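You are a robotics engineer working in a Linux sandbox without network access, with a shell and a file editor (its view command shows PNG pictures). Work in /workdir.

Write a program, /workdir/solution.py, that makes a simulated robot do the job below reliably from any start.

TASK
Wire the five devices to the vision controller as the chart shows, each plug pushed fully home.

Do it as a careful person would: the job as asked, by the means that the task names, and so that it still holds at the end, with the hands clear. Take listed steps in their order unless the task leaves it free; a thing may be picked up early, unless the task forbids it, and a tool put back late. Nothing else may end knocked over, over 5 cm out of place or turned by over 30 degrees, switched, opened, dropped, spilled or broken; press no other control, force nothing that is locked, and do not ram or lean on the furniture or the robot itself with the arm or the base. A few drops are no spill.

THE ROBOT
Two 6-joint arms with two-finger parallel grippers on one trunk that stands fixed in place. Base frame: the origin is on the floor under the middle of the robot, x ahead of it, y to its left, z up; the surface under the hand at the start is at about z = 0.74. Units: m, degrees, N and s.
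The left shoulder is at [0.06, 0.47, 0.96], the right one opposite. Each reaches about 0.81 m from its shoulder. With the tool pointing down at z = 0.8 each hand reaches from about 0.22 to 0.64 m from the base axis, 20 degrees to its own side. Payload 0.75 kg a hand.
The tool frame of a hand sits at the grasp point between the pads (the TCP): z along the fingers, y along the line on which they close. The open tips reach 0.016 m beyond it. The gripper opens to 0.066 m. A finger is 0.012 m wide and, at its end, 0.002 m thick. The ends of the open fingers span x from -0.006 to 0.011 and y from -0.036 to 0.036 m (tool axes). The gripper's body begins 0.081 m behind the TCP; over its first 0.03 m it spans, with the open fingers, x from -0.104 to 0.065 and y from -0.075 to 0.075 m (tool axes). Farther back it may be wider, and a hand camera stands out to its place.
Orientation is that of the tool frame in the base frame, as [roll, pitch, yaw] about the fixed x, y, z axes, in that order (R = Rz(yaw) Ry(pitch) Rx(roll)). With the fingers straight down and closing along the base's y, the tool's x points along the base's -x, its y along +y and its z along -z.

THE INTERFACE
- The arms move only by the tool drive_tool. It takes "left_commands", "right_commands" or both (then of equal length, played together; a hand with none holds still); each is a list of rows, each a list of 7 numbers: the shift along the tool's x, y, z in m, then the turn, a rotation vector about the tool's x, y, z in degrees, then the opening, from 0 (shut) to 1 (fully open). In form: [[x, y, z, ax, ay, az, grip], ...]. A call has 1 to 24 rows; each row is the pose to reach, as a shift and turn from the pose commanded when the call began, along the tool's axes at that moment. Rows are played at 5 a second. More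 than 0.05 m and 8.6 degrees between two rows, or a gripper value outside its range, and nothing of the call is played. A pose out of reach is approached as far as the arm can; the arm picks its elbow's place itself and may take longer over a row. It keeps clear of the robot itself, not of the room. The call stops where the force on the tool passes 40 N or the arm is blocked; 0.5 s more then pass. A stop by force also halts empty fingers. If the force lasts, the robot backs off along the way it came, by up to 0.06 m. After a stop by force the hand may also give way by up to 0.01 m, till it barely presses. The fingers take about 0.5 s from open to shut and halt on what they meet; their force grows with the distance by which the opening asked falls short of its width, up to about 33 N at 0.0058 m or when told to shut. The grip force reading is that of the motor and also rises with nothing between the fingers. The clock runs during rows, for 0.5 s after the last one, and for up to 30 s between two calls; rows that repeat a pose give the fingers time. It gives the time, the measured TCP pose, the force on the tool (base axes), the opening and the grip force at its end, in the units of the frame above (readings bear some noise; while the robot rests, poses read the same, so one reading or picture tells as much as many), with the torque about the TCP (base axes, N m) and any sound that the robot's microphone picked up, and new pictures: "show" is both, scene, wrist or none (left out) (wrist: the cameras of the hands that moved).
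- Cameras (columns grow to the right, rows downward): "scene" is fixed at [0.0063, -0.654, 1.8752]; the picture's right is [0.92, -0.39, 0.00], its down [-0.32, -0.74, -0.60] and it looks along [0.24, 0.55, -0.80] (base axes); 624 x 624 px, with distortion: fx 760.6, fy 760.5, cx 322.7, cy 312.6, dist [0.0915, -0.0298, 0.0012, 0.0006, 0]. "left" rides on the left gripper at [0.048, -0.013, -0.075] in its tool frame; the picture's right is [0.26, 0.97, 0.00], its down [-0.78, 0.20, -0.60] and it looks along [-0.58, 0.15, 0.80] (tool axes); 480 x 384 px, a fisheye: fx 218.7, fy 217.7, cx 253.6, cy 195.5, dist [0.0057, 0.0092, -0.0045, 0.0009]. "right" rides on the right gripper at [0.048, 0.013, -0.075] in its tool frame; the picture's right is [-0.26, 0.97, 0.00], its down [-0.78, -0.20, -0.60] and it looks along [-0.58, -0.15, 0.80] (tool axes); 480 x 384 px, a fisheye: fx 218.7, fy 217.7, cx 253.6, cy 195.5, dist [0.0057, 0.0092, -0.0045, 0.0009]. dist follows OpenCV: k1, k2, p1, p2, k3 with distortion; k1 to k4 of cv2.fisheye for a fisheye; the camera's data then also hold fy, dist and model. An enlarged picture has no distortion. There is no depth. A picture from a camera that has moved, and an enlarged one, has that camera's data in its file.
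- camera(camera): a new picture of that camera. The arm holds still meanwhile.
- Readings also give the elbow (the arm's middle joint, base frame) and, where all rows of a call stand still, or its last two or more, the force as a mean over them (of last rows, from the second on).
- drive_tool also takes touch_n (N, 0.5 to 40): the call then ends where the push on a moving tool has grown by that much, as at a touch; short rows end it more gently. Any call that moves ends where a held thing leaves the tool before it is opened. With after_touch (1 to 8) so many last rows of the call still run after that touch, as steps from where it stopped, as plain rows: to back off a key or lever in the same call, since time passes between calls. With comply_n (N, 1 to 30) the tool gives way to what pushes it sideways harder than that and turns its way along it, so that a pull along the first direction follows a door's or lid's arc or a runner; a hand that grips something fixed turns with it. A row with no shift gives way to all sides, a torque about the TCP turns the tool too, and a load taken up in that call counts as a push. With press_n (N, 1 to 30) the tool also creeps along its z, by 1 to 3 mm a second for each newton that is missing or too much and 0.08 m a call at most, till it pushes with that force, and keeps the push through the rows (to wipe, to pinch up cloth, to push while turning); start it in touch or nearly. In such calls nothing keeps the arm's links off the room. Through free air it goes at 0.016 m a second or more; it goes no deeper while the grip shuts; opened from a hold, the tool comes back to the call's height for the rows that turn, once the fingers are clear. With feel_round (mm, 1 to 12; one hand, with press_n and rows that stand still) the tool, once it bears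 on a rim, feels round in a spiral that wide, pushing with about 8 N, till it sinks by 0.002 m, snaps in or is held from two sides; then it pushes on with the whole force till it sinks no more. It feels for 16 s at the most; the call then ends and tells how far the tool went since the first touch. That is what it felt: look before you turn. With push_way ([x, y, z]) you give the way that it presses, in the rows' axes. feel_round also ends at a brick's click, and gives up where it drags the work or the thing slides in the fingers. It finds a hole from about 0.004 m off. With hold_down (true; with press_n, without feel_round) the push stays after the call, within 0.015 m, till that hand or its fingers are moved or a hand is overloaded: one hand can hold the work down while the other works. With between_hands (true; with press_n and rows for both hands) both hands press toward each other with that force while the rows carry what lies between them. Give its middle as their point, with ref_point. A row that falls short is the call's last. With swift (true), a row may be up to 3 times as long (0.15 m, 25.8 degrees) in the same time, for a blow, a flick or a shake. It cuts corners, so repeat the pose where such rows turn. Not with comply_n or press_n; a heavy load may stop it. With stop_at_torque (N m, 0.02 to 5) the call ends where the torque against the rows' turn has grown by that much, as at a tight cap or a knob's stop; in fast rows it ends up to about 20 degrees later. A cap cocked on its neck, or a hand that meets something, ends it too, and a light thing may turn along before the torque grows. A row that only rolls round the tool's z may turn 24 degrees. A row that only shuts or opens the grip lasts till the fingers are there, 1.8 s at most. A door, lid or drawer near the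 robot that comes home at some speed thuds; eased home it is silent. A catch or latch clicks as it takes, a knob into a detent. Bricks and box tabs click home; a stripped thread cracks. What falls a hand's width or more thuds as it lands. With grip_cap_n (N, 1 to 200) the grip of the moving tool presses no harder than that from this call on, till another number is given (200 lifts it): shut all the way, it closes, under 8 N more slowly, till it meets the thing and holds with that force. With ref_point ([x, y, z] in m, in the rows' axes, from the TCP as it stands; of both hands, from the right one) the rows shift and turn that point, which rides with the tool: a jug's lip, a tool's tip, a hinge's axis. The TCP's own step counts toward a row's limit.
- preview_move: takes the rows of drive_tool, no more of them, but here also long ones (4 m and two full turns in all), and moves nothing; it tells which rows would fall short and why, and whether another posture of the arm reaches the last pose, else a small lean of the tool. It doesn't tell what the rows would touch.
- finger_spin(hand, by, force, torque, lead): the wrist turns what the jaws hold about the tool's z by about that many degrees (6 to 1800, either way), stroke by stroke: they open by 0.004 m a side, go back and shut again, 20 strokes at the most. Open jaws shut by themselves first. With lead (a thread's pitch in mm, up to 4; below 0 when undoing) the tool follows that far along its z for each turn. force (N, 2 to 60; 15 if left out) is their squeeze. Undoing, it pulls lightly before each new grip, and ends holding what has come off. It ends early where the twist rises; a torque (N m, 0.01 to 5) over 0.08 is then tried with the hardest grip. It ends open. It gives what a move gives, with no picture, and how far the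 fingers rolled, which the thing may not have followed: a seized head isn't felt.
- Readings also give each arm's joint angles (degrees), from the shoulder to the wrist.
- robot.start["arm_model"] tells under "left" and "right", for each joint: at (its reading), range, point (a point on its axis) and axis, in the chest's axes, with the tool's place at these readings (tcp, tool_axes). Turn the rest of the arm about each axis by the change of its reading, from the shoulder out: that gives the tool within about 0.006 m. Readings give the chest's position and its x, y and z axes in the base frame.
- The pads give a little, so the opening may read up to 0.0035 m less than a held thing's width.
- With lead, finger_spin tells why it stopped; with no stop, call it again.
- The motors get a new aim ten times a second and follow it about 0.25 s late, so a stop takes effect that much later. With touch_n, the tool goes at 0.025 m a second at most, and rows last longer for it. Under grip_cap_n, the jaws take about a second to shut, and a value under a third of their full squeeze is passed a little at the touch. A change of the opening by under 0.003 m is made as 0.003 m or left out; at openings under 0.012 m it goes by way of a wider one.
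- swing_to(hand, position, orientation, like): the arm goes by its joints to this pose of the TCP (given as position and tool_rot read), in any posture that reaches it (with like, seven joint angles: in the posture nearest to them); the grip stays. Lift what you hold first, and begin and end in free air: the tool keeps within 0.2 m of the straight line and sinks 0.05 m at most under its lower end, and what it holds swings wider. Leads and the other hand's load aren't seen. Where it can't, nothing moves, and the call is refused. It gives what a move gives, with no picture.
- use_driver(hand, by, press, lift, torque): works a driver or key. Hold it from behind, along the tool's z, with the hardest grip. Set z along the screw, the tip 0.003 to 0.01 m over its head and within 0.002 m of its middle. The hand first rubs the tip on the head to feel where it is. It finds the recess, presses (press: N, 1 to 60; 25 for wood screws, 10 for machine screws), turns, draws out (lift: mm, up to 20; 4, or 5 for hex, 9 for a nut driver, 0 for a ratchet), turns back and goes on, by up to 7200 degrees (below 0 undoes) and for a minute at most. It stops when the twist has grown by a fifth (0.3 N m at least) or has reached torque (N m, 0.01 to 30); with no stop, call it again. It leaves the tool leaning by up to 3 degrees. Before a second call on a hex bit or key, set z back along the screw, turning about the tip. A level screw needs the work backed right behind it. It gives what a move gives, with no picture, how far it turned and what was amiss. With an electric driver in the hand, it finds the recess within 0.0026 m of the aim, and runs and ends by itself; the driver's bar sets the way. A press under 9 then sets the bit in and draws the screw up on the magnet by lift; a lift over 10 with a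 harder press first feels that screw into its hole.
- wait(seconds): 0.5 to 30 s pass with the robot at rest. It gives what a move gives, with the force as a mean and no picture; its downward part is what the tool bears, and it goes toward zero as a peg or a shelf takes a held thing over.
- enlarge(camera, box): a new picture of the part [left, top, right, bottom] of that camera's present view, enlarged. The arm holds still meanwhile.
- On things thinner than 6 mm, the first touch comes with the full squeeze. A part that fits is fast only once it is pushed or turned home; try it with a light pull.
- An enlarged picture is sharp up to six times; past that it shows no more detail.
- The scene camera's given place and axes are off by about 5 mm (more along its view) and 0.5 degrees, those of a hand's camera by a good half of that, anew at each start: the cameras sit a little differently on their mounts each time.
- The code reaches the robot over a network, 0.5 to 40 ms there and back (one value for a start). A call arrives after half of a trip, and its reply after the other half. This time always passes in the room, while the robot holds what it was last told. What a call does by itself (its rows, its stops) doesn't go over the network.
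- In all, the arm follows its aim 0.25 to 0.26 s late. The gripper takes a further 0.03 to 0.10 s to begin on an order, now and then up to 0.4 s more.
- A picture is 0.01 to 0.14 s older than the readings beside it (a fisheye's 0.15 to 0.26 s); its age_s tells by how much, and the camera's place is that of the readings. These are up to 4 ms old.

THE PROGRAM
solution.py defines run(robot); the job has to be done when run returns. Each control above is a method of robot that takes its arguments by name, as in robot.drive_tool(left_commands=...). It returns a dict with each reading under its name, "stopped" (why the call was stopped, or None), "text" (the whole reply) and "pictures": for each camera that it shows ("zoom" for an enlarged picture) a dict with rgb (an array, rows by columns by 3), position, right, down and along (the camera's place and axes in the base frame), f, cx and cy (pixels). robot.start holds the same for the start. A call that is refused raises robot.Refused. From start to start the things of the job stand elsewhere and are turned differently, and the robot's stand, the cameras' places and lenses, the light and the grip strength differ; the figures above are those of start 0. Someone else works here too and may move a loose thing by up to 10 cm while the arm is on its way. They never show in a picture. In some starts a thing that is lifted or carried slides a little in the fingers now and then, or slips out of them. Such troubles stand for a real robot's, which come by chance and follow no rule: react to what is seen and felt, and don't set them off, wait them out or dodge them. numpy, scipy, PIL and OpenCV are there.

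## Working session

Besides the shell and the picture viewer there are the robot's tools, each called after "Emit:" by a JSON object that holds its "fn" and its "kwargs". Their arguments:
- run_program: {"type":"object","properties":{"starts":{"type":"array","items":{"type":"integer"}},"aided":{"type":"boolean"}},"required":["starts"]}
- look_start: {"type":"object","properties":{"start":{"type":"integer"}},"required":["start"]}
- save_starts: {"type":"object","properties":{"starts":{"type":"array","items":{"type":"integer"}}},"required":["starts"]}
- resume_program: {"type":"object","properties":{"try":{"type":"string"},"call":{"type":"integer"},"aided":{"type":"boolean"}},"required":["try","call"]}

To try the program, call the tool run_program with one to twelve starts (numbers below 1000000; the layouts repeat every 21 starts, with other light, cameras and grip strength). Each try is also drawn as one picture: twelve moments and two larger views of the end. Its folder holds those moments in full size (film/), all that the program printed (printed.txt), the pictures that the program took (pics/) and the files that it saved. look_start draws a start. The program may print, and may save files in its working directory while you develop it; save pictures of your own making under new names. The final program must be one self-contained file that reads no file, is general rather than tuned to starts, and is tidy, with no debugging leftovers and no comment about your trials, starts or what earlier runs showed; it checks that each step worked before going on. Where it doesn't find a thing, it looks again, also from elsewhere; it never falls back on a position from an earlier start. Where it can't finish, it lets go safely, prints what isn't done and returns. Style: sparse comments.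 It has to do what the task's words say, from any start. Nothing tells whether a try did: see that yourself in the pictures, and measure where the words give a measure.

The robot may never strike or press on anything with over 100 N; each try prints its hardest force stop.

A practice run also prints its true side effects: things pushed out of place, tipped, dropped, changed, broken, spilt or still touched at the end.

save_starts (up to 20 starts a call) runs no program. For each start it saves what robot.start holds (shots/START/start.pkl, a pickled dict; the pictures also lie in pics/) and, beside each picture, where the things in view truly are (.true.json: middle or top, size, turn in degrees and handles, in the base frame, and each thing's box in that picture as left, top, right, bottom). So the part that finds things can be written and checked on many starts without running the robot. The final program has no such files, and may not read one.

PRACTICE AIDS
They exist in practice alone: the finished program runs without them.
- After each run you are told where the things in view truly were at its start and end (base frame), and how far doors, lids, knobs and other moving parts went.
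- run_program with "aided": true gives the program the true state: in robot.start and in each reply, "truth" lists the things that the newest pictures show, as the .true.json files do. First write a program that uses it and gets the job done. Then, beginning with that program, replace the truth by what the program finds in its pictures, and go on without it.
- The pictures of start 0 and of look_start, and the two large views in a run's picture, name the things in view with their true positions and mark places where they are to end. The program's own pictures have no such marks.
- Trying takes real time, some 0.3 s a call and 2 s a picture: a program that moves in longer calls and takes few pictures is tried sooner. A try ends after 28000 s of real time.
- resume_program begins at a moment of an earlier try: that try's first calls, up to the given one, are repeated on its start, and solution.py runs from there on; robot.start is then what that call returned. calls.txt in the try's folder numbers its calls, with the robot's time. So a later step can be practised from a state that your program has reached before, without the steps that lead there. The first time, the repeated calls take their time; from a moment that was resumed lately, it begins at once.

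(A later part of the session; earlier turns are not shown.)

```bash
cd /workdir; cat src/30_plugs.py src/50_arm.py
```

```text
# ---------------------------------------------------------------- plugs in pictures
# Plug frame: origin at the middle of the body's front, x along the nose, y across its width.

class Kind:
    def __init__(self, colour, device, width, height, length, nose, boot, round_body=False):
        self.colour, self.device, self.round = colour, device, round_body
        self.width, self.height, self.length = width * MM, height * MM, length * MM
        self.nose, self.boot = np.array(nose) * MM, np.array(boot) * MM
        self.tip = self.nose[0]
        self.middle = np.array([-self.length / 2, 0, 0])
        self.build()

    def build(self):
        L, r = self.length, self.width / 2
        if self.round:
            self.body = rings((0, r - 0.6 * MM), (-0.6 * MM, r), (-L + 0.9 * MM, r), (-L, r - 0.9 * MM))
            n, s = self.nose[0], self.nose[1] / 2
            self.pin = rings((0, s), (n - 2 * MM, s), (n, s - 1.0 * MM))
        else:
            self.body = rounded_box(np.array([L, self.width, self.height]) / 2, 1.3 * MM) + self.middle
            n, half = self.nose[0], self.nose[1:] / 2
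            self.pin = np.array([[x, a * (half[0] - c), b * (half[1] - c)] for x, c in ((0, 0), (n - 2 * MM, 0), (n, 1.2 * MM))
                                 for a in (-1, 1) for b in (-1, 1)])
        end, r = -L - self.boot[0], self.boot[1] / 2
        self.sleeve = rings((-L, r), (end + 1.2 * MM, r), (end, r - 1.2 * MM))
        self.stub = rings((end, 2.3 * MM), (end - 12 * MM, 2.3 * MM))


def rings(*sections):
    a = np.arange(32) * np.pi / 16
    return np.concatenate([np.c_[np.full(32, x), r * np.cos(a), r * np.sin(a)] for x, r in sections])


def rounded_box(half, radius):
    signs = np.array([[a, b, c] for a in (-1, 1) for b in (-1, 1) for c in (-1, 1)])
    ways = unit(np.array([[a, b, c] for a in range(3) for b in range(3) for c in range(3) if max(a, b, c) == 2], float))
    return (signs[:, None] * (half - radius + radius * ways)).reshape(-1, 3)


KINDS = {k.colour: k for k in (
    Kind('green', 'CAMERA', 15, 14, 28, (13, 11.7, 8), (8, 7.5)),
    Kind('red', 'LIGHT', 13, 13, 30, (10, 5.5, 5.5), (8, 7.5), True),
    Kind('yellow', 'TRIGGER', 13, 13, 30, (14, 3.5, 3.5), (8, 7.5), True),
    Kind('white', 'READER', 18, 12, 28, (9, 12, 4.5), (8, 7.5)),
    Kind('blue', 'MONITOR', 21, 12, 28, (9, 14, 4.5), (8, 7.5)),
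)}


def ramp(x, low, high):
    return np.clip((x - low) / (high - low), 0, 1)


def likeness(rgb, colour, wood):
    """How much each pixel looks like that colour, 0 to 1; wood is the table's colour in the same camera."""
    r, g, b = np.moveaxis(rgb.astype(np.float32), -1, 0)
    top = np.maximum(r, np.maximum(g, b))
    scale = top + 0.5 * wood[1]
    if colour == 'dark':
        return ramp(top / wood[0], 0.5, 0.3)
    if colour == 'white':
        warmth = (wood[0] - wood[2]) / (wood[0] + 0.5 * wood[1])
        return (ramp((r - b) / scale, 0.72 * warmth, 0.45 * warmth) * ramp((top - np.minimum(r, g)) / scale, 0.2, 0.14)
                * ramp(top / wood[1], 0.35, 0.55))
    if colour == 'red':
        return ramp((r - g - np.maximum(g - b, 0)) / scale, 0.1, 0.24)
    if colour == 'yellow':
        return ramp((g - b - np.abs(r - g)) / scale, 0.1, 0.22)
    if colour == 'green':
        return ramp((g - np.maximum(r, b)) / scale, 0.02, 0.12)
    return ramp((b - r) / scale, 0.22, 0.34) * ramp((b - g) / scale, 0.03, 0.1)


def hull(pic, T, solid):
    X = place(T, solid)
    order = cv2.convexHull((X[:, :2] / np.maximum(X[:, 2:], 1e-3) * 1000).astype(np.float32), returnPoints=False)[:, 0]
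    return solid[order], pic.project(X[order])


def covered(uv, polygon, margin):
    edge = np.roll(polygon, -1, 0) - polygon
    normal = unit(np.c_[edge[:, 1], -edge[:, 0]])
    return ((uv[:, None] - polygon) * normal).sum(-1).max(1) < margin


def silhouette(pic, T, solids, covers=(), spacing=6.0):
    """Points along the outline of convex solids, with their pixels and outward normals."""
    hulls = [hull(pic, T, s) for s in solids]
    points = []
    for i, (X, uv) in enumerate(hulls):
        edge = np.roll(uv, -1, 0) - uv
        along = np.r_[0, np.cumsum(np.linalg.norm(edge, axis=1) + 1e-9)]
        at = np.linspace(0, along[-1], int(np.clip(along[-1] / spacing, 12, 300)), endpoint=False)
        k = np.searchsorted(along, at, 'right') - 1
        P = X[k] + ((at - along[k]) / np.diff(along)[k])[:, None] * (np.roll(X, -1, 0) - X)[k]
        pixel = pic.project(place(T, P))
        keep = pic.inside(pixel, 4)
        for polygon in [h[1] for j, h in enumerate(hulls) if j != i] + list(covers):
            keep &= ~covered(pixel, polygon, 2.0)
        points.append(np.c_[P, pixel, unit(np.c_[edge[k, 1], -edge[k, 0]]), np.full(len(k), i)][keep])
    points = np.concatenate(points)
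    return points[:, :3], points[:, 3:5], points[:, 5:7], points[:, 7].astype(int)


def find_edges(pic, uv, normal, reach, like):
    """How far out along each normal the colour ends, and how clearly."""
    n, side = int(reach) + 5, np.c_[-normal[:, 1], normal[:, 0]]
    line = uv[:, None] + np.arange(-n, n + 1)[:, None] * normal[:, None]
    rgb = 0
    for s in (-1, 0, 1):
        at = (line + s * side[:, None]).astype(np.float32)
        rgb = rgb + cv2.remap(pic.rgb, at[..., 0], at[..., 1], cv2.INTER_LINEAR, borderMode=cv2.BORDER_REPLICATE) / np.float32(3)
    total = np.cumsum(like(rgb), 1)
    k = np.arange(5, 2 * n - 4)
    step = (total[:, k - 1] - total[:, k - 5] - total[:, k + 4] + total[:, k]) / 4
    rows = np.arange(len(uv))
    best = (step - 0.2 * np.abs(k - n) / n).argmax(1)
    slope = np.linalg.norm(np.gradient(rgb, axis=1), axis=-1)
    near = k[best][:, None] + np.arange(-2, 3)
    peak = near[rows, slope[rows[:, None], near].argmax(1)]
    a, b, c = (slope[rows, peak + i] for i in (-1, 0, 1))
    return peak - n + np.clip(0.5 * (a - c) / np.minimum(a - 2 * b + c, -1e-6), -1, 1), step[rows, best]


def fit_outline(pic, guess, prior, outline, like, reaches):
    """Pose in the camera at which outline(T) lies on the picture's edges, its information and its share of hits."""
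    d, info, share = np.zeros(6), np.zeros((6, 6)), 0.0
    for reach in reaches:
        X, uv, normal, _ = outline(guess @ twist(d))
        if len(X) < 8:
            return guess, np.zeros((6, 6)), 0.0
        offset, clear = find_edges(pic, uv, normal, reach, like)
        target, sigma = uv + offset[:, None] * normal, max(1.0, reach / 4)

        def error(d):
            return ((pic.project(place(guess @ twist(d), X)) - target) * normal).sum(1)

        for scale in (3 * sigma, 1.5 * sigma, sigma):
            e = error(d)
            J = np.stack([error(d + k * 1e-6) - e for k in np.eye(6)], 1) / 1e-6
            w = ramp(clear, 0.15, 0.5) / (1 + (e / (2 * scale)) ** 2) ** 2 / (2.5 * sigma) ** 2
            info = J.T @ (J * w[:, None])
            d = d - np.linalg.solve(info + prior, J.T @ (w * e) + prior @ d)
        share = np.mean((np.abs(error(d)) < 2.0) & (clear > 0.3))
    return guess @ twist(d), info, share


def plug_outline(pic, kind, covers=()):
    return lambda T: silhouette(pic, T, [kind.body, kind.sleeve], [hull(pic, T, kind.stub)[1], *covers])


def table_grid(low, high, step, z):
    X, Y = np.meshgrid(np.arange(low[0], high[0], step), np.arange(low[1], high[1], step))
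    return np.stack([X, Y, np.full_like(X, z)], -1)


def best_lie(like, grid, kind, eye, step=MM):
    """Scores of the plug's shape on a map of its colour, at the best place for each heading."""
    middle = grid[grid.shape[0] // 2, grid.shape[1] // 2]
    slant = (middle - eye)[:2] / (eye - middle)[2]
    n, lies = int(0.044 / step), []
    for yaw in np.arange(36) * 10 * DEG:
        def paint(*solids):
            image = np.zeros((2 * n + 1, 2 * n + 1), np.uint8)
            for solid in solids:
                P = place(turn(2, yaw), solid - kind.middle)
                cv2.fillConvexPoly(image, cv2.convexHull(np.int32(((P[:, :2] + P[:, 2:] * slant) / step + n) * 16)), 1, shift=4)
            return image
        body, whole = paint(kind.body), paint(kind.body, kind.sleeve, kind.stub)
        tail = whole - body
        free = paint(kind.pin) if kind.colour == 'white' else 0 * body
        rim = cv2.dilate(paint(kind.body, kind.sleeve, kind.pin), np.ones((7, 7), np.uint8)) & ~cv2.dilate(whole | free, np.ones((3, 3), np.uint8)) & 1
        shape = 0.7 * body / body.sum() + 0.3 * tail / max(tail.sum(), 1) - 0.8 * rim / rim.sum()
        score = cv2.matchTemplate(like, shape.astype(np.float32), cv2.TM_CCORR)
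        j, i = np.unravel_index(score.argmax(), score.shape)
        lies.append((float(score[j, i]), frame(None, grid[j + n, i + n]) @ turn(2, yaw) @ frame(None, -kind.middle)))
    return lies


def spot_plugs(pic, camera, kind, wood, low, high, step=MM):
    """Plugs of this kind that lie on the table between low and high: (score, pose), best first."""
    view, z = inv(camera), TABLE + kind.height / 2

    def colour_map(grid):
        X = place(view, grid)
        return likeness(pic.sample(X, pic.rgb), kind.colour, wood) * (X[..., 2] > 0.01)

    grid = table_grid(low, high, step, z)
    depth = cv2.distanceTransform((colour_map(grid) > 0.5).astype(np.uint8), cv2.DIST_L2, 5) * step
    found = []
    for _ in range(8):
        j, i = np.unravel_index(depth.argmax(), depth.shape)
        if depth[j, i] < 4.6 * MM:
            break
        cv2.circle(depth, (int(i), int(j)), int(0.017 / step), 0, -1)
        near = table_grid(grid[j, i] - 0.058, grid[j, i] + 0.0585, step, z)
        score, T = max(best_lie(colour_map(near).astype(np.float32), near, kind, camera[:3, 3]), key=lambda lie: lie[0])
        if score > 0.45:
            found.append((score, T))
    found.sort(key=lambda f: -f[0])
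    return [f for i, f in enumerate(found) if all(apart(f[1], g[1], kind) > 0.011 for g in found[:i])]


def apart(A, B, kind):
    return np.linalg.norm(place(A, kind.middle)[:2] - place(B, kind.middle)[:2])


# ---------------------------------------------------------------- the arms

STIFFNESS = np.array([60.0, 265, 280, 75, 190, 30])


def jacobian(hand, q):
    """How the pads move with each joint."""
    return np.array([place(forward(hand, q + k * 1e-6), PAD) - place(forward(hand, q), PAD) for k in np.eye(6)]).T / 1e-6


def trail(hand, q, way):
    """How far the joints rest behind their command after going that way: sag, and friction that grows with the load."""
    elbow, wrist, tool = links(hand, q)
    outward = turn(2, q[0])[:3, 0]
    moment = np.cross(place(tool, [0, 0, -0.106]) - wrist[:3, 3], [0, 0, -1])
    at_elbow = moment @ elbow[:3, 1] + 1.22 * (wrist - elbow)[:3, 3] @ outward
    at_shoulder = at_elbow + 1.85 * (elbow[:3, 3] - shoulder(hand)) @ outward
    load = np.array([0, at_shoulder, at_elbow, moment @ wrist[:3, 2], moment @ wrist[:3, 1], 0])
    friction = np.array([0.106, 0.122, 0.305, 0.092, 0.145, 0.16]) + np.abs(load) * [0, 0.97, 0.19, 0, 0, 0]
    return (way * friction - load * [0, 1.55, 1.3, 5.0, 2.9, 0]) * DEG


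def sweep(hand, q0, q1, step):
    """Postures from q0 to q1, no farther apart than a row may be."""
    n = int(np.abs(q1 - q0).max() / (7 * DEG)) + 1
    while True:
        path = [q0 + (q1 - q0) * i / n for i in range(n + 1)]
        poses = [forward(hand, q) for q in path]
        d = np.array([untwist(inv(A) @ B) for A, B in zip(poses, poses[1:])])
        over = max(np.linalg.norm(d[:, :3], axis=1).max() / step, np.linalg.norm(d[:, 3:], axis=1).max() / (7 * DEG))
        if over <= 1:
            return path[1:]
        n = int(n * over) + 1


class Arm:
    """One arm. Poses are those of the true tool; the readings differ from them by calibrated joint offsets."""

    def __init__(self, cell, hand):
        self.cell, self.hand = cell, hand
        self.offsets, self.bias, self.fix = np.zeros(6), np.zeros(6), np.eye(4)
        start = cell.robot.start
        self.note(start)
        self.command, self.opening, self.adrift, self.parked = self.read, self.width, True, False
        self.lens = Picture(start['pictures'][hand])
        self.mount = self.rated_mount = inv(self.read) @ self.lens.pose
        self.wood = np.array([200.0, 165, 125])

    def note(self, reply):
        h = self.hand
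        self.width, self.force = reply[h + '_width'], np.array(reply[h + '_contact_force'])
        self.q = np.radians(np.delete(reply[h + '_joint angles'], 2)) * np.where([1, 0, 0, 1, 0, 1], -SIDE[h], 1)
        self.reading(frame(Rotation.from_euler('xyz', reply[h + '_tool_rot'], degrees=True).as_matrix(), reply[h + '_position']))

    def reading(self, T):
        self.read, q = T, joints(self.hand, T)
        if q is not None and np.abs(q - self.q).max() < 5 * DEG:
            self.q = q

    def model(self, q, offsets=None):
        return forward(self.hand, q + (self.offsets if offsets is None else offsets))

    @property
    def pose(self):
        return self.fix @ self.model(self.q)

    @property
    def camera(self):
        return self.pose @ self.mount

    def posture(self, T):
        """The readings at which the true tool is at T."""
        q = joints(self.hand, inv(self.fix) @ T)
        return None if q is None else q - self.offsets

    def play(self, poses, opening=None, **options):
        self.opening = self.opening if opening is None else opening
        self.parked, grip = False, float(np.clip(self.opening / 0.066, 0, 1))
        for i in range(0, len(poses), 24):
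            steps = [untwist(inv(self.command) @ T) * np.repeat([1, 1 / DEG], 3) for T in poses[i:i + 24]]
            reply = self.cell.call('drive_tool', **{self.hand + '_commands': [[*map(float, s), grip] for s in steps]}, **options)
            self.command = poses[i:i + 24][-1]
            if reply['stopped'] or any('out of reach' in key for key in reply):
                log('STOP', self.hand, reply['stopped'], [(k, v) for k, v in reply.items() if 'out of reach' in k])  #D
                self.command, self.adrift = self.read, True
                return False
        return True

    def follow(self, postures, hold=1, step=0.03, force=None, **options):
        """Goes through the postures, commanded ahead by what the joints trail and by what a push bends them."""
        start = joints(self.hand, self.command)
        corners, last = [self.q if start is None else start], self.q
        for q in postures:
            self.bias = self.bias * np.exp(-np.abs(q - last).max() / (20 * DEG))
            corners.append(q + self.bias + trail(self.hand, q, np.clip((q - last) / (0.03 * DEG), -1, 1)))
            last = q
        if force is not None:
            corners[-1] += force @ jacobian(self.hand, last) / STIFFNESS
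        path = [q for a, b in zip(corners, corners[1:]) for q in sweep(self.hand, a, b, step)]
        done = self.play([forward(self.hand, q) for q in path + path[-1:] * hold], **options)
        if done and force is None and np.linalg.norm((self.read - forward(self.hand, last))[:3, 3]) < 3 * MM:
            self.bias = np.clip(self.bias + 0.6 * (last - self.q), -0.6 * DEG, 0.6 * DEG)
        return done

    def move(self, *poses, **options):
        postures = [self.posture(T) for T in poses]
        return all(q is not None for q in postures) and self.follow(postures, **options)

    def grip(self, opening, rows=1):
        return self.play([self.command] * rows, opening)

    def anchor(self):
        """Sets the command outright, since a stop leaves it unknown."""
        q = joints(self.hand, self.command)
        if self.adrift and q is not None:
            angles = Rotation.from_matrix(self.command[:3, :3]).as_euler('xyz', degrees=True)
            like = np.insert(np.degrees(q) * np.where([1, 0, 0, 1, 0, 1], -SIDE[self.hand], 1), 2, 0)
            try:
                self.cell.call('swing_to', hand=self.hand, position=self.command[:3, 3].tolist(),
                               orientation=angles.tolist(), like=like.tolist())
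                self.adrift = False
            except self.cell.robot.Refused:
                log('REFUSED swing')  #D
                pass

    def look(self, at=None, size=120):
        """The whole fisheye picture, or an enlarged one round a point of the room."""
        if at is None:
            pic = Picture(self.cell.call('camera', camera=self.hand)['pictures'][self.hand])
        else:
            middle = self.lens.project(place(inv(self.camera), at))
            corner = np.clip(middle - size / 2, 0, np.array(self.lens.gray.shape[::-1]) - size).astype(int)
            box = [int(v) for v in (*corner, *(corner + size))]
            pic = Picture(self.cell.call('enlarge', camera=self.hand, box=box)['pictures']['zoom'])
        self.reading(pic.pose @ inv(self.rated_mount))
        return pic

    def finger_covers(self, pic):
        return [hull(pic, inv(self.mount), finger)[1] for finger in fingers(self.width)]

    def find_mount(self, pic):
        """Where the camera sits on the hand, from the fingertips' outline against the table."""
        def outline(T):
            X, uv, normal, part = silhouette(pic, T, fingers(self.width), spacing=4 if pic.fisheye else 8)
            keep = X[:, 2] > -0.022
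            return X[keep], uv[keep], normal[keep], part[keep]

        self.wood = wood_colour(pic, self.wood)
        best = 0, None
        for guess in (self.mount, self.rated_mount):
            T, _, share = fit_outline(pic, inv(guess), spread(0.004, 0.3 * DEG), outline, lambda v: likeness(v, 'dark', self.wood),
                                      (12, 8, 5, 3, 3) if pic.fisheye else (24, 16, 8, 4, 3))
            best = max(best, (share, inv(T)), key=lambda b: b[0])
        if best[0] > 0.5:
            self.mount = best[1]
        log('mount', self.hand, best[0], inv(self.rated_mount) @ self.mount, self.wood)  #D
        return best[0]


def wood_colour(pic, default):
    r, g, b = pic.rgb[::4, ::4].reshape(-1, 3).T.astype(float)
    wood = (r > 90) & (r > 1.05 * g) & (r < 1.45 * g) & (g > 1.05 * b) & (g < 1.7 * b)
    return np.median([r[wood], g[wood], b[wood]], axis=1) if wood.mean() > 0.08 else default
```

```bash
cd /workdir; cat src/60_cell.py src/70_plugging.py
```

```text
# ---------------------------------------------------------------- the work cell

class Cell:
    """Both arms, the rig's place and the calibration that ties them together."""

    def __init__(self, robot):
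        self.robot, self.heard = robot, ''
        self.arms = {h: Arm(self, h) for h in HANDS}
        self.views = []
        self.rig = shift(0.52, 0, SOCKET_Z)

    def call(self, name, **arguments):
        reply = getattr(self.robot, name)(**arguments)
        self.heard += str(reply.get('heard') or '')
        if reply.get('heard'): log('HEARD', reply['heard'])  #D
        if 'left_position' in reply:
            for arm in self.arms.values():
                arm.note(reply)
        return reply

    def remember(self, arm, camera, info):
        slack = np.linalg.inv(spread(0.8 * MM, 0.2 * DEG))
        weight = np.linalg.inv(np.linalg.inv(info + spread(1, 10)) * 0.15 + slack)
        self.views.append((arm, arm.q.copy(), camera, inv(arm.mount), np.linalg.cholesky(weight).T))

    def calibrate(self):
        """Fits the rig's place and both arms' joint offsets to all views of the lettering."""
        def rig_at(x):
            return shift(x[0], x[1], SOCKET_Z) @ turn(2, x[2])

        def errors(x):
            rig = rig_at(x)
            return np.array([L @ untwist(inv(rig @ camera) @ arm.model(q, x[3 + 6 * HANDS.index(arm.hand):][:6]) @ inv(back))
                             for arm, q, camera, back, L in self.views])

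        usual = np.r_[0.52, np.zeros(14)]
        prior = 1 / np.r_[0.05, 0.1, 3 * DEG, np.tile([1.2, 0.8, 0.8, 3, 3, 3], 2) * DEG] ** 2
        x = np.r_[self.rig[:2, 3], heading(self.rig), *(self.arms[h].offsets for h in HANDS)]
        for i in range(4):
            e = errors(x)
            w = np.repeat(1 / (1 + (e ** 2).sum(1) / 30) if i > 1 else np.ones(len(e)), 6)
            if i in (0, 1):
                J = np.stack([(errors(x + k * 1e-6) - e).ravel() for k in np.eye(15)], 1) / 1e-6
            x -= np.linalg.solve(J.T @ (J * w[:, None]) + np.diag(prior), J.T @ (w * e.ravel()) + prior * (x - usual))
        self.rig = rig_at(x)
        for i, h in enumerate(HANDS):
            self.arms[h].offsets, self.arms[h].fix = x[3 + 6 * i:][:6], np.eye(4)
        return np.linalg.norm(errors(x), axis=1)

    def room(self, T, width):
        """The hand's least distance from the rig."""
        return box_distance(place(inv(self.rig) @ T, hand_points(width)), RIG_BOXES)

    def reaches(self, arm, T, width, clear=0.004):
        """Whether the hand can stand at T; the robot keeps its own guess of the hand off the platform too."""
        q = arm.posture(T)
        if ease(q) <= 0:
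            return False
        X = hand_points(width)
        return (place(T, X)[:, 2].min() > TABLE - 0.003 and self.room(T, width) > clear
                and box_distance(place(T, X), PLATFORM) > 0.008
                and box_distance(place(forward(arm.hand, q), X), PLATFORM) > 0.012)

    def travel(self, arm, T, opening=None, height=0.83, step=0.04):
        """Takes the tool to T over whatever stands between, with the other arm out of the way."""
        for other in self.arms.values():
            if other is not arm:
                self.park(other)
        return self.carry(arm, T, opening, height, step)

    def carry(self, arm, T, opening, height, step):
        def raised(q, z):
            q = q.copy()
            for _ in range(3):
                tool = arm.model(q)
                q[1] -= max(0, z - tool[2, 3]) / np.linalg.norm((tool[:3, 3] - shoulder(arm.hand))[:2])
            return q

        goal, width = arm.posture(T), max(arm.opening, arm.width, opening or 0)
        if goal is None:
            return False
        for z in height + np.array([0, 0.02, 0.04, 0.07, 0.1, 0.14, 0.18]):
            corners = [raised(arm.q, z), raised(goal, z), goal]
            way = [arm.model(q) for q in sweep(arm.hand, *corners[:2], 0.025)]
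            if all(A[2, 3] > height - 0.015 and self.room(A, width) > 0.012
                   and box_distance(place(A, hand_points(width)), PLATFORM) > 0.02 for A in way):
                break
        if arm.adrift:
            arm.follow(corners[:1], hold=0, step=step)
            arm.anchor()
        corners = [q for q, before in zip(corners, [arm.q] + corners) if np.abs(q - before).max() > 0.3 * DEG]
        return arm.follow(corners or [goal], step=step, opening=opening)

    def park(self, arm):
        if not arm.parked:
            arm.fix = np.eye(4)
            self.carry(arm, shift(0.33, 0.44 * SIDE[arm.hand], 1.0) @ tool_axes(0), None, 0.9, 0.048)
            arm.parked = True

    def sight(self, arm, y, wide=False):
        """Looks at the lettering round y on the rig and adds the view to the calibration."""
        pics = [arm.look(place(self.rig, [0, y, 0.005]), 200)]
        guess = inv(self.rig) @ arm.camera
        camera, info, good = fit_face(pics, guess, spread(0.02, 0.1), (0.008, 0.003, 0.0012))
        if wide or len(good) < 8:
            camera, info, good = max((camera, info, good), search_face(pics[0], guess), key=lambda f: len(f[2]))
            camera, info, good = fit_face(pics, camera, spread(0.02, 0.1), (0.002, 0.0012))
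        log('sight', arm.hand, y, len(good), inv(guess) @ camera)  #D
        if len(good) < (16 if wide else 7):
            return False
        self.remember(arm, camera, info)
        self.calibrate()
        return True

    def set_up(self):
        """Finds each camera's place on its hand, the rig's place and the arms' offsets."""
        for arm in self.arms.values():
            arm.find_mount(arm.lens)
            for x, y in ((0.36, 0.36), (0.3, 0.45), (0.4, 0.25)):
                self.carry(arm, shift(x, y * SIDE[arm.hand], 0.98) @ tool_axes(-15 * DEG), 0.066, 0.95, 0.048)
                if arm.find_mount(arm.look(arm.pose[:3, 3], 200)) > 0.75:
                    break
            arm.parked = True
        return all(self.survey_rig(arm) for arm in self.arms.values())

    def survey_rig(self, arm):
        s = SIDE[arm.hand]
        for x, y, z in ((0.38, 0.06, 0.9), (0.4, -0.02, 0.89), (0.38, 0.12, 0.89), (0.42, 0.04, 0.87)):
            self.travel(arm, shift(x, y * s, z) @ tool_axes(55 * DEG, -15 * DEG * s), step=0.048)
            if self.sight(arm, np.clip(-self.rig[1, 3], -0.06, 0.06), wide=True):
                break
        else:
            return False
        for y, aside, pitch, yaw in ((0.066, 0.0, 30, 0), (0.11, -0.05, 25, 35), (0.19, 0.08, 20, -40), (0.3, 0.0, 20, 0)):
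            T = self.rig @ shift(-0.08, (y + aside) * s, 0.06) @ tool_axes(pitch * DEG, yaw * DEG * s)
            if self.reaches(arm, T, 0.066) and self.travel(arm, T):
                self.sight(arm, min((v for _, v in LABELS), key=lambda v: abs(v - y * s)))
        log('rig', lie(self.rig), [a.offsets / DEG for a in self.arms.values()], self.calibrate())  #D
        return True


# ---------------------------------------------------------------- finding, picking and laying plugs

HOVER = 0.045
SPARE = 0.009


def grasp(kind, pitch, lean=0.0, back=0.016):
    """The tool's pose in the frame of a plug that lies on the table."""
    T = shift(-back) @ tool_axes(pitch, 0, lean) @ frame(None, -PAD)
    lowest = place(T, np.concatenate(fingers(kind.width + SPARE)))[:, 2].min()
    return shift(z=max(0, 0.5 * MM - kind.height / 2 - lowest)) @ T


def fit_plug(arm, pic, kind, P, prior, reaches):
    """A plug's pose from its outline, and the share of the outline that was seen."""
    T, _, share = fit_outline(pic, inv(arm.camera) @ P, prior, plug_outline(pic, kind, arm.finger_covers(pic)),
                              lambda v: likeness(v, kind.colour, arm.wood), reaches)
    show(kind.colour, pic, (T, [kind.body, kind.sleeve, kind.pin]), (inv(arm.mount), fingers(arm.width)))  #D
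    return arm.camera @ T, share


def clutter(pic, camera, wood, grid):
    """Where leads lie on a grid over the table; what the picture doesn't show counts a little."""
    X = place(inv(camera), grid)
    rgb = pic.sample(X, pic.rgb)
    taken = np.max([likeness(rgb, colour, wood) for colour in KINDS], 0)
    return np.maximum(taken, 0.15 * likeness(rgb, 'dark', wood))


class Bench(Cell):
    """The loose plugs on the table."""

    def __init__(self, robot):
        super().__init__(robot)
        self.loose = {colour: [] for colour in KINDS}
        self.seated = {colour: [] for colour in KINDS}

    def socket(self, y):
        return self.rig @ shift(0, y)

    def spot(self, arm, pic, kind, low=(0.172, -0.6), high=(0.6, 0.6)):
        """The loose plugs of a kind that this picture shows."""
        eye, found = arm.camera[:3, 3], []
        rays = pic.rays([[u, v] for u in (0, 479) for v in (0, 479)]) @ arm.camera[:3, :3].T
        corners = eye + rays * ((TABLE - eye[2]) / np.minimum(rays[:, 2:], -0.45))
        low, high = np.maximum(low, corners.min(0)[:2]), np.minimum(high, corners.max(0)[:2])
        if (high - low).min() < 0.02:
            return found
        for score, P in spot_plugs(pic, arm.camera, kind, arm.wood, low, high):
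            middle = place(P, kind.middle)
            ray = unit(middle - eye)
            if score > 0.55 and place(inv(self.rig), middle)[0] < 0 and not any(
                    np.linalg.norm(np.cross(place(self.socket(y), kind.middle) - eye, ray)) < 0.014 for y in self.seated[kind.colour]):
                found.append((score, P))
        return found

    def note_plugs(self, kind, found):
        known = [(0.9 * score, P) for score, P in self.loose[kind.colour]]
        plugs = []
        for score, P in sorted(found + known, key=lambda f: -f[0]):
            if all(apart(P, Q, kind) > 0.015 for _, Q in plugs):
                plugs.append((score, P))
        self.loose[kind.colour] = plugs[:2 - len(self.seated[kind.colour])]

    def forget(self, kind, P):
        self.loose[kind.colour] = [(s, Q) for s, Q in self.loose[kind.colour] if apart(P, Q, kind) > 0.012]

    def scan(self, arm, x, y):
        """Looks down on the table round this point and notes the plugs there."""
        s = SIDE[arm.hand]
        T = shift(np.clip(x + 0.03, 0.3, 0.44), s * max(s * y, 0.04), 0.97) @ tool_axes(-12 * DEG)
        if np.linalg.norm((arm.pose - T)[:3, 3]) > 0.01 or arm.width < 0.06:
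            self.travel(arm, T, 0.066, step=0.048)
        pic = arm.look([x, y, TABLE], 210)
        for kind in KINDS.values():
            if len(self.seated[kind.colour]) < 2:
                self.note_plugs(kind, self.spot(arm, pic, kind))
        show('scan', pic, *[(inv(arm.camera) @ P, [KINDS[c].body, KINDS[c].pin]) for c in KINDS for _, P in self.loose[c]])  #D
        log('scan', arm.hand, x, y, *[c[0] + '%.2f' % s + fmt(lie(P @ frame(None, KINDS[c].middle))[[0, 1, 5]]) for c in KINDS for s, P in self.loose[c]])  #D

    def arm_for(self, y):
        busy = [arm for arm in self.arms.values() if not arm.parked and y * SIDE[arm.hand] > -0.1]
        return busy[0] if busy else self.arms['left' if y > 0 else 'right']

    def search(self, kind, near):
        """Looks for a loose plug, first near where one was, then all over the table."""
        places = [np.array([x, y]) for x in (0.25, 0.41) for y in (-0.45, -0.27, -0.09, 0.09, 0.27, 0.45)]
        first = np.array([np.clip(near[0], 0.26, 0.41), near[1]])
        self.loose[kind.colour] = []
        for x, y in [first] + sorted(places, key=lambda p: np.linalg.norm(p - near[:2])):
            self.scan(self.arm_for(y), x, y)
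            if any(score > 0.7 for score, _ in self.loose[kind.colour]):
                break
        return bool(self.loose[kind.colour])

    def inspect(self, arm, kind, P):
        """From above a plug's last known place: where exactly it lies now, if it is still there."""
        middle = place(P, kind.middle)
        pic = arm.look(middle, 160)
        found = self.spot(arm, pic, kind, middle[:2] - 0.06, middle[:2] + 0.06)
        self.forget(kind, P)
        if not found:
            show('none', pic)  #D
            return None
        score, P = min(found, key=lambda f: apart(f[1], P, kind))
        P, share = fit_plug(arm, pic, kind, P, spread((0.005, 0.005, 0.003), np.array([3, 3, 10]) * DEG), (16, 8, 5, 3, 3))
        log('inspect', kind.colour, score, share, lie(P))  #D
        self.forget(kind, P)
        self.note_plugs(kind, [(1.0, P)])
        return P

    def pick(self, arm, kind, P, G):
        """Takes the plug with the tool at G in its frame; returns the plug's pose in the tool."""
        arm.fix = np.eye(4)
        if not self.travel(arm, shift(z=HOVER) @ level(P) @ G, kind.width + SPARE):
            return None
        seen = self.inspect(arm, kind, P)
        if seen is None or apart(seen, P, kind) > 0.02 or abs(wrap(heading(seen) - heading(P))) > 20 * DEG:
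            return None
        P = seen
        if not self.reaches(arm, level(P) @ G, kind.width + SPARE, 0.002):
            return None
        arm.move(shift(z=0.016) @ level(P) @ G)
        seen, share = fit_plug(arm, arm.look(place(P, kind.middle), 120), kind, P,
                               spread(0.003, np.array([3, 3, 5]) * DEG), (16, 8, 5, 3, 3))
        log('close', share, lie(seen))  #D
        if share < 0.4:
            return None
        P = seen
        arm.move(level(P) @ G, step=0.008, force=np.zeros(3))
        log('down', inv(level(P) @ G) @ arm.pose, arm.force)  #D
        held = inv(arm.pose) @ P
        arm.grip(0, rows=3)
        log('grip', arm.width * 1000)  #D
        self.forget(kind, P)
        if not kind.width - 0.004 < arm.width < kind.width + 0.0035:
            show('badgrip', arm.look(place(P, kind.middle), 120))  #D
            self.let_go(arm, kind)
            return None
        arm.move(shift(z=0.035) @ arm.pose, step=0.012, hold=0)
        return centred(held)

    def let_go(self, arm, kind):
        arm.grip(max(arm.width, kind.width) + SPARE, rows=2)
        arm.move(shift(z=0.03) @ arm.pose @ shift(z=-0.015), step=0.015, hold=0)

    def refit(self, arm, pic, kind, held):
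        """The plug's pose in the fingers, or None where they have lost it."""
        if arm.width < kind.height - 0.004:
            return None
        fits = [fit_plug(arm, pic, kind, arm.pose @ held, spread((0.002, 0.0005, 0.0015), np.array([3, 4, 1]) * DEG), (12, 8, 5, 3, 3))]
        if fits[0][1] < 0.7:
            fits += [fit_plug(arm, pic, kind, arm.pose @ held @ shift(x) @ turn(1, a * DEG),
                              spread((0.004, 0.0007, 0.003), np.array([8, 10, 2]) * DEG), (24, 16, 8, 5, 3, 3))
                     for x in (-0.003, 0.003) for a in (-10, 10)]
        P, share = max(fits, key=lambda f: f[1])
        log('held', share, inv(held) @ inv(arm.pose) @ P)  #D
        return inv(arm.pose) @ P if share > 0.4 else held

    def lay(self, arm, kind, held, places):
        """Lays the held plug on the freest of these places."""
        middle = np.mean([Z[:3, 3] for Z in places], 0)
        Z = min(places, key=lambda Z: np.linalg.norm(Z[:3, 3] - middle) + 0.05 * abs(heading(Z)))
        self.travel(arm, shift(0.0, 0, 0.11) @ Z @ inv(held), step=0.025)
        pic = arm.look(middle + [-0.02, 0, 0], 210)
        held = self.refit(arm, pic, kind, held)
        if held is None:
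            return None
        footprint = table_grid((-0.036, -0.018), (0.012, 0.019), 0.002, 0.003 - kind.height / 2)
        costs = [clutter(pic, arm.camera, arm.wood, place(Z, footprint)).mean() + 0.1 * i / len(places) for i, Z in enumerate(places)]
        Z = places[np.argmin(costs)]
        show('place', pic, (inv(arm.camera) @ Z, [kind.body, kind.pin]))  #D
        log('lay', lie(Z), min(costs))  #D
        arm.move(shift(z=0.025) @ Z @ inv(held), step=0.02, hold=0)
        arm.move(shift(z=0.5 * MM) @ Z @ inv(held), step=0.008, force=np.zeros(3))
        self.let_go(arm, kind)
        self.note_plugs(kind, [(1.0, Z)])
        return Z


def centred(held):
    """The pose that the closing pads give a plug: midway between them and square to them."""
    x = unit(held[:3, 0] * [1, 0, 1])
    y = unit(held[:3, 1] - x * (held[:3, 1] @ x))
    return frame(np.c_[x, y, np.cross(x, y)], held[:3, 3] * [1, 0, 1])
```

```bash
cd /workdir; cat src/80_job.py dev/hook.py dev/full.py dev/v.py dev/util.py
```

```text
# ---------------------------------------------------------------- the job

class Job(Bench):

    def align(self, arm, kind, held, y, belief):
        """Looks between the fingers: corrects the arm's pose by the lettering and the plug's by its outline."""
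        pic = arm.look((place(self.rig, [0, y, 0.016]) + place(arm.pose @ held, kind.middle)) / 2, 140)
        guess = inv(self.rig) @ arm.camera
        if belief is None:
            prior = spread(0.003, 0.5 * DEG)
        else:
            step = inv(guess) @ belief[0]
            drift = 0.2 * MM + 0.015 * np.linalg.norm(step[:3, 3])
            prior = np.linalg.inv(adjoint(step) @ np.linalg.inv(belief[1]) @ adjoint(step).T + np.linalg.inv(spread(drift, 0.1 * DEG)))
        camera, info, good = fit_face([pic], guess, prior, (0.006, 0.002, 0.0012))
        before = arm.pose @ held @ shift(kind.tip)  #D
        arm.fix = self.rig @ camera @ inv(arm.mount) @ inv(arm.model(arm.q))
        log('face', len(good), (arm.pose @ held @ shift(kind.tip) - before)[:3, 3] * 1000)  #D
        return self.refit(arm, pic, kind, held), (camera, prior + info), len(good)

    def push(self, arm, T, newtons):
        """Heads for T along the sockets' axis, ready to bear that force."""
        q = arm.posture(T)
        if q is None:
            return False
        along, across = self.rig[:3, 0], self.rig[:3, 1]
        lever = jacobian(arm.hand, q)[:, 0]
        torque = newtons * along @ lever
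        sideways = (np.clip(torque, -6.3, 6.3) - torque) / (across @ lever)
        return arm.follow([q], step=0.012, force=newtons * along + sideways * across)

    def insert(self, arm, kind, held, y):
        """Plugs the held plug into the socket at y; returns whether it is home, and the grip on it if not."""
        S, belief = self.socket(y), None

        def at(depth, aside=0.0, up=0.0):
            return S @ shift(depth - kind.tip, aside, up) @ inv(held)

        def tip():
            return place(inv(S) @ arm.pose @ held, [kind.tip, 0, 0])

        def state(tag): log(tag, lie(inv(S) @ arm.pose @ held @ shift(kind.tip)), 'F', arm.force, 'w', arm.width * 1000)  #D
        self.travel(arm, at(-0.035, 0, 0.02), step=0.025)
        held, belief, _ = self.align(arm, kind, held, y, belief)
        for aside, up in np.array([(0, 0), (0, 0), (0, 1), (0, -1), (1, 0), (-1, 0)]) * MM:
            if held is None:
                return False, None
            arm.move(at(-0.012, 0, 0.001), step=0.012)
            state('near')  #D
            held, belief, _ = self.align(arm, kind, held, y, belief)
            if held is None:
                return False, None
            for depth in (-0.006, -0.002):
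                arm.move(at(depth, aside, up))
                state('at')  #D
            self.heard = ''
            self.push(arm, at(0.003, aside, up), 2)
            state('touch')  #D
            if tip()[0] < 0.0025:
                self.push(arm, at(0.005, aside, up), 4)
                state('touch')  #D
            if tip()[0] > 0.0025:
                for newtons in (6, 9, 12, 15, 18, 21, 24, 27, 30):
                    self.push(arm, at(min(tip()[0] + 0.004, kind.tip + 0.001), *tip()[1:]), newtons)
                    state('push %d' % newtons)  #D
                    if self.heard or np.linalg.norm(tip()[1:]) > 0.004:
                        break
                arm.move(arm.pose, step=0.02, force=np.zeros(3))
                state('relax')  #D
                if 'snap' in self.heard or 'click' in self.heard:
                    return True, held
            self.align(arm, kind, held, y, belief)  #D
            state('missed')  #D
            arm.move(at(tip()[0] - 0.008, *tip()[1:]), at(-0.02, 0, 0.002), step=0.008, force=np.zeros(3))
        return False, held

    def check(self, arm, kind, y):
        """Whether a picture shows the plug home in its socket."""
        pic = arm.look(place(self.rig, [-0.01, y, 0.003]), 170)
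        camera, info, good = fit_face([pic], inv(self.rig) @ arm.camera, spread(0.004, 0.7 * DEG), (0.005, 0.002, 0.0012))
        arm.fix = self.rig @ camera @ inv(arm.mount) @ inv(arm.model(arm.q))
        P, share = fit_plug(arm, pic, kind, self.socket(y), spread((0.004, 0.0005, 0.0005), 2 * DEG), (16, 8, 5, 3, 3))
        log('check', len(good), share, lie(inv(self.socket(y)) @ P))  #D
        if len(good) >= 7:
            self.remember(arm, camera, info)
        arm.fix = np.eye(4)

    def plugging_grips(self, kind, y):
        """The arms and pitches with which the socket at y can be served, with a cost for each."""
        grips = []
        for arm in self.arms.values():
            for pitch in np.arange(15, 41, 5) * DEG:
                G = grasp(kind, pitch)
                poses = [self.socket(y) @ shift(x, 0, z) @ G for x, z in ((0.003, 0), (-0.05, 0.02))]
                if all(self.reaches(arm, T, kind.width + SPARE) for T in poses):
                    lever = abs(self.socket(y)[1, 3] - shoulder(arm.hand)[1])
                    grips.append((sum(strain(arm.posture(T)) for T in poses) + abs(pitch / DEG - 28) / 15 + 5 * lever, arm, pitch))
        return grips

    def can_pick(self, arm, kind, P, G):
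        return all(self.reaches(arm, shift(z=z) @ level(P) @ G, kind.width + SPARE) for z in (0, HOVER))

    def direct(self, kind, P, grips):
        """The best grasp that serves both to pick the plug up and to plug it in."""
        options = []
        for cost, arm, pitch in grips:
            for lean in np.array([0, 10, -10, 20, -20] if kind.round else [0]) * DEG:
                G = grasp(kind, pitch, lean)
                q = arm.posture(level(P) @ G)
                if ease(q) > 0:
                    options.append((cost + strain(q) + abs(lean) / (10 * DEG), arm, G))
        options.sort(key=lambda o: o[0])
        return next((o for o in options if self.can_pick(o[1], kind, P, o[2])), None)

    def any_grasp(self, kind, P):
        options = []
        for arm in self.arms.values():
            for pitch in np.array([20, 10, 30, 0, -10, -20]) * DEG:
                for lean in np.array([0, 8, -8, 15, -15, 22, -22, 30, -30]) * DEG:
                    G = grasp(kind, pitch, lean)
                    q = arm.posture(level(P) @ G)
                    if ease(q) > 0:
                        options.append((strain(q) + abs(pitch / DEG - 20) / 20 + abs(lean) / (8 * DEG), arm, G))
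        options.sort(key=lambda o: o[0])
        return next((o for o in options if self.can_pick(o[1], kind, P, o[2])), None)

    def staging(self, arm, kind, held, grips):
        """Places where this hand can lay the plug and one that serves the socket can take it up, best first."""
        places = []
        for x in np.arange(0.32, self.rig[0, 3] - 0.06, 0.02):
            for y in np.arange(-0.1, 0.101, 0.02):
                for yaw in np.array([-25, 0, 25]) * DEG:
                    Z = shift(x, y, TABLE + kind.height / 2) @ turn(2, yaw)
                    q = arm.posture(Z @ inv(held))
                    if ease(q) > 0:
                        taking = min(cost + strain(taker.posture(Z @ grasp(kind, pitch))) for cost, taker, pitch in grips)
                        places.append((strain(q) / 2 + taking, Z))
        places.sort(key=lambda p: p[0])
        return [Z for cost, Z in places[:60] if cost < places[0][0] + 1.5 and self.reaches(arm, Z @ inv(held), kind.width + SPARE)]

    def wire(self, kind):
        """One step toward this lead's plugs being home."""
        sockets = [y for y in (PORTS[kind.device], DEVICES[kind.device]) if y not in self.seated[kind.colour]]
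        plugs = [P for _, P in self.loose[kind.colour]]
        grips = {y: self.plugging_grips(kind, y) for y in sockets}
        options = [(self.direct(kind, P, grips[y]), P, y) for P in plugs for y in sockets]
        options = [(o[0] + (y != sockets[0]), *o[1:], P, y) for o, P, y in options if o]
        direct = bool(options)
        if not direct:
            options = [(*o, P, sockets[0]) for P in plugs for o in [self.any_grasp(kind, P)] if o]
        if not options:
            log('NO GRASP', kind.colour, *[lie(P) for P in plugs])  #D
            return False
        _, arm, G, P, y = min(options, key=lambda o: o[0])
        log('PLAN', kind.colour, 'direct' if direct else 'stage', arm.hand, y, lie(P), lie(G @ turn(1, np.pi)))  #D
        held = self.pick(arm, kind, P, G)
        self.last[kind.colour] = ([Q for Q in plugs if Q is not P] or [P])[0][:3, 3]
        if held is None:
            self.last[kind.colour] = P[:3, 3]
            return False
        self.loose[kind.colour] = []
        if direct:
            if kind.round:
                held = held @ turn(0, np.arctan2(held[1, 2], held[1, 1]))
            home, held = self.insert(arm, kind, held, y)
            if home:
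                self.let_go(arm, kind)
                self.seated[kind.colour].append(y)
                self.check(arm, kind, y)
                return True
        if held is not None:
            places = self.staging(arm, kind, held, grips[y])
            if self.lay(arm, kind, held, places) is not None:
                return True
        return False

    def work(self):
        for x, y in ((0.25, -0.11), (0.41, -0.11), (0.41, 0.11), (0.25, 0.11)):
            self.scan(self.arms['left' if y > 0 else 'right'], x, y)
        self.last = {c: plugs[0][1][:3, 3] if plugs else np.array([0.35, 0, TABLE]) for c, plugs in self.loose.items()}
        self.go_on()

    def go_on(self):
        for colour in ('white', 'red', 'blue', 'yellow', 'green'):
            kind = KINDS[colour]
            for _ in range(7):
                if len(self.seated[colour]) == 2:
                    break
                checkpoint(self, colour)  #D
                if self.loose[colour] or self.search(kind, self.last[colour]):
                    self.wire(kind)
        for arm in self.arms.values():
            self.park(arm)
        print(self.seated)


def strain(q):
    return 10.0 if ease(q) <= 0 else 2 * np.exp(-ease(q) / (8 * DEG))


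# ---- development hooks
import sys,os,pickle,time
sys.path.insert(0,'/workdir/dev')
from rec import Rec
np.set_printoptions(precision=2,suppress=True,linewidth=200)
U=np.repeat([1000,1/DEG],3)
REC=[None]
def ncall(): return REC[0].n if REC[0] else 0
def fmt(v):
    if isinstance(v,np.ndarray) and v.shape==(4,4): v=untwist(v)*U
    if isinstance(v,np.ndarray): return '['+' '.join('%.1f'%x for x in v.ravel())+']'
    return '%.3g'%v if isinstance(v,(float,np.floating)) else str(v)
def log(*a):
    if REC[0] is None: print(*map(fmt,a)); return
    with open('log.txt','a') as f: print('%d'%ncall(),*map(fmt,a),file=f)
def lie(P):
    return np.r_[P[:3,3]*1000,Rotation.from_matrix(P[:3,:3]).as_euler('xyz',degrees=True)]
def show(tag,pic,*items):
    if REC[0] is None: return
    im=pic.rgb.copy()
    for k,(T,solids) in enumerate(items):
        for S in solids:
            cv2.polylines(im,[np.int32(hull(pic,T,S)[1]*16)],True,[(255,0,255),(0,255,255),(255,255,0)][k%3],1,cv2.LINE_AA,4)
    cv2.imwrite('d%04d_%s.jpg'%(ncall(),tag),im[::-1,::-1,::-1],[1,92])
class Pk(pickle.Pickler):
    def persistent_id(s,o):
        if isinstance(o,Rec): return 'robot'
        if isinstance(o,Kind): return o.colour
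    def reducer_override(s,o):
        if type(o).__name__ in globals() and globals()[type(o).__name__] is type(o) and not isinstance(o,(Rec,Kind)) and hasattr(o,'__dict__') and type(o).__module__==__name__:
            d=o.__dict__
            if isinstance(o,Picture): d={**d,'gray':None}
            return mk,(type(o).__name__,),d
        return NotImplemented
import hookhelp
mk=hookhelp.mk; hookhelp.G=globals()
def checkpoint(obj,tag=''):
    if REC[0] is None: return
    with open('ck%04d.pkl'%ncall(),'wb') as f: Pk(f).dump(obj)
    log('CHECKPOINT',tag)
def restore(robot,path):
    class Up(pickle.Unpickler):
        def persistent_load(s,k): return robot if k=='robot' else KINDS[k]
    hookhelp.made.clear(); o=Up(open(path,'rb')).load()
    for p in hookhelp.made:
        if isinstance(p,Picture): p.gray=p.rgb.astype(np.float32).mean(2)
    if robot is not None: robot.n=int(path[-8:-4])
    return o
def record(robot):
    REC[0]=Rec(robot); return REC[0]


def run(robot):
    robot=record(robot); t=time.time()
    try:
        job=Job(robot)
        if job.set_up(): job.work()
    finally:
        robot.save(); log('END real',time.time()-t,'cpu',time.process_time())
# montage of debug pictures: v.py run ncols pattern...
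import sys,glob,cv2,numpy as np,os
d=sorted(glob.glob(f'/workdir/runs/{sys.argv[1]}*'))[0]; n=int(sys.argv[2]); F=[]
for p in sys.argv[3:]:
    if '-' in p and p[0].isdigit():
        a,b=map(int,p.split('-')); F+=[f for f in sorted(glob.glob(d+'/d*.jpg')) if a<=int(os.path.basename(f)[1:5])<=b]
    else: F+=sorted(glob.glob(d+'/d%04d_*.jpg'%int(p) if p.isdigit() else d+'/d*_'+p+'*.jpg'))
ims=[]
for f in F[:40]:
    im=cv2.imread(f); im=np.pad(im,((0,max(0,480-im.shape[0])),(0,max(0,480-im.shape[1])),(0,0))); im=cv2.resize(im,(480,480))
    cv2.putText(im,os.path.basename(f)[1:-4],(4,470),0,0.8,(0,0,0),4); cv2.putText(im,os.path.basename(f)[1:-4],(4,470),0,0.8,(255,255,255),1); ims.append(im)
while len(ims)%n: ims.append(0*ims[0])
im=np.vstack([np.hstack(ims[i:i+n]) for i in range(0,len(ims),n)]); s=min(1,1600/im.shape[1])
cv2.imwrite('/workdir/view/a.png',cv2.resize(im,None,fx=s,fy=s,interpolation=cv2.INTER_AREA))
import sys; sys.path.insert(0,'/workdir/dev')
import pickle,time
from sol import *
np.set_printoptions(precision=2,suppress=True,linewidth=200)
U=np.repeat([1000,1/DEG],3)
def overlay(pic,T,solids,col=(255,0,255),im=None,s=1):
    if im is None: im=cv2.resize(pic.rgb,None,fx=s,fy=s,interpolation=cv2.INTER_CUBIC)
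    for S in solids:
        uv=hull(pic,T,S)[1]; cv2.polylines(im,[np.int32(((uv+0.5)*s-0.5)*16)],True,col,1,cv2.LINE_AA,4)
    return im
def montage(ims,n,path='/workdir/view/a.png',w=None,rot=True):
    h0=max(i.shape[0] for i in ims); w0=max(i.shape[1] for i in ims)
    ims=[np.pad(i[::-1,::-1] if rot else i,((0,h0-i.shape[0]),(0,w0-i.shape[1]),(0,0))) for i in ims]
    while len(ims)%n: ims.append(0*ims[0])
    im=np.vstack([np.hstack(ims[i:i+n]) for i in range(0,len(ims),n)])
    if w: im=cv2.resize(im,None,fx=w/im.shape[1],fy=w/im.shape[1],interpolation=cv2.INTER_AREA)
    cv2.imwrite(path,im[...,::-1])
def rd_pose(r,h): return frame(Rotation.from_euler('xyz',r[h+'_tool_rot'],degrees=True).as_matrix(),r[h+'_position'])
import json,glob
def load(run,n):
    f=glob.glob(f'/workdir/runs/{run}/pics/{n:03d}_*.png')[0]; d=json.load(open(f[:-3]+'json')); d['rgb']=cv2.imread(f)[...,::-1]
    return Picture(d)
def rundir(run): return sorted(glob.glob(f'/workdir/runs/{run}*'))[0]
def calls(run): return {l[0]:l for l in pickle.load(open(rundir(run)+'/log.pkl','rb'))}
def picture(run,call):
    d=rundir(run); F=[f for f in sorted(glob.glob(d+'/pics/*.png'),key=lambda f:int(os.path.basename(f).split('_')[0]))]
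    ns=[n for n,l in calls(run).items() for _ in l[4]]; f=F[len(F)-len(ns):][ns.index(call)]
    j=json.load(open(f[:-3]+'json')); j['rgb']=cv2.imread(f)[...,::-1]; return Picture(j)
```

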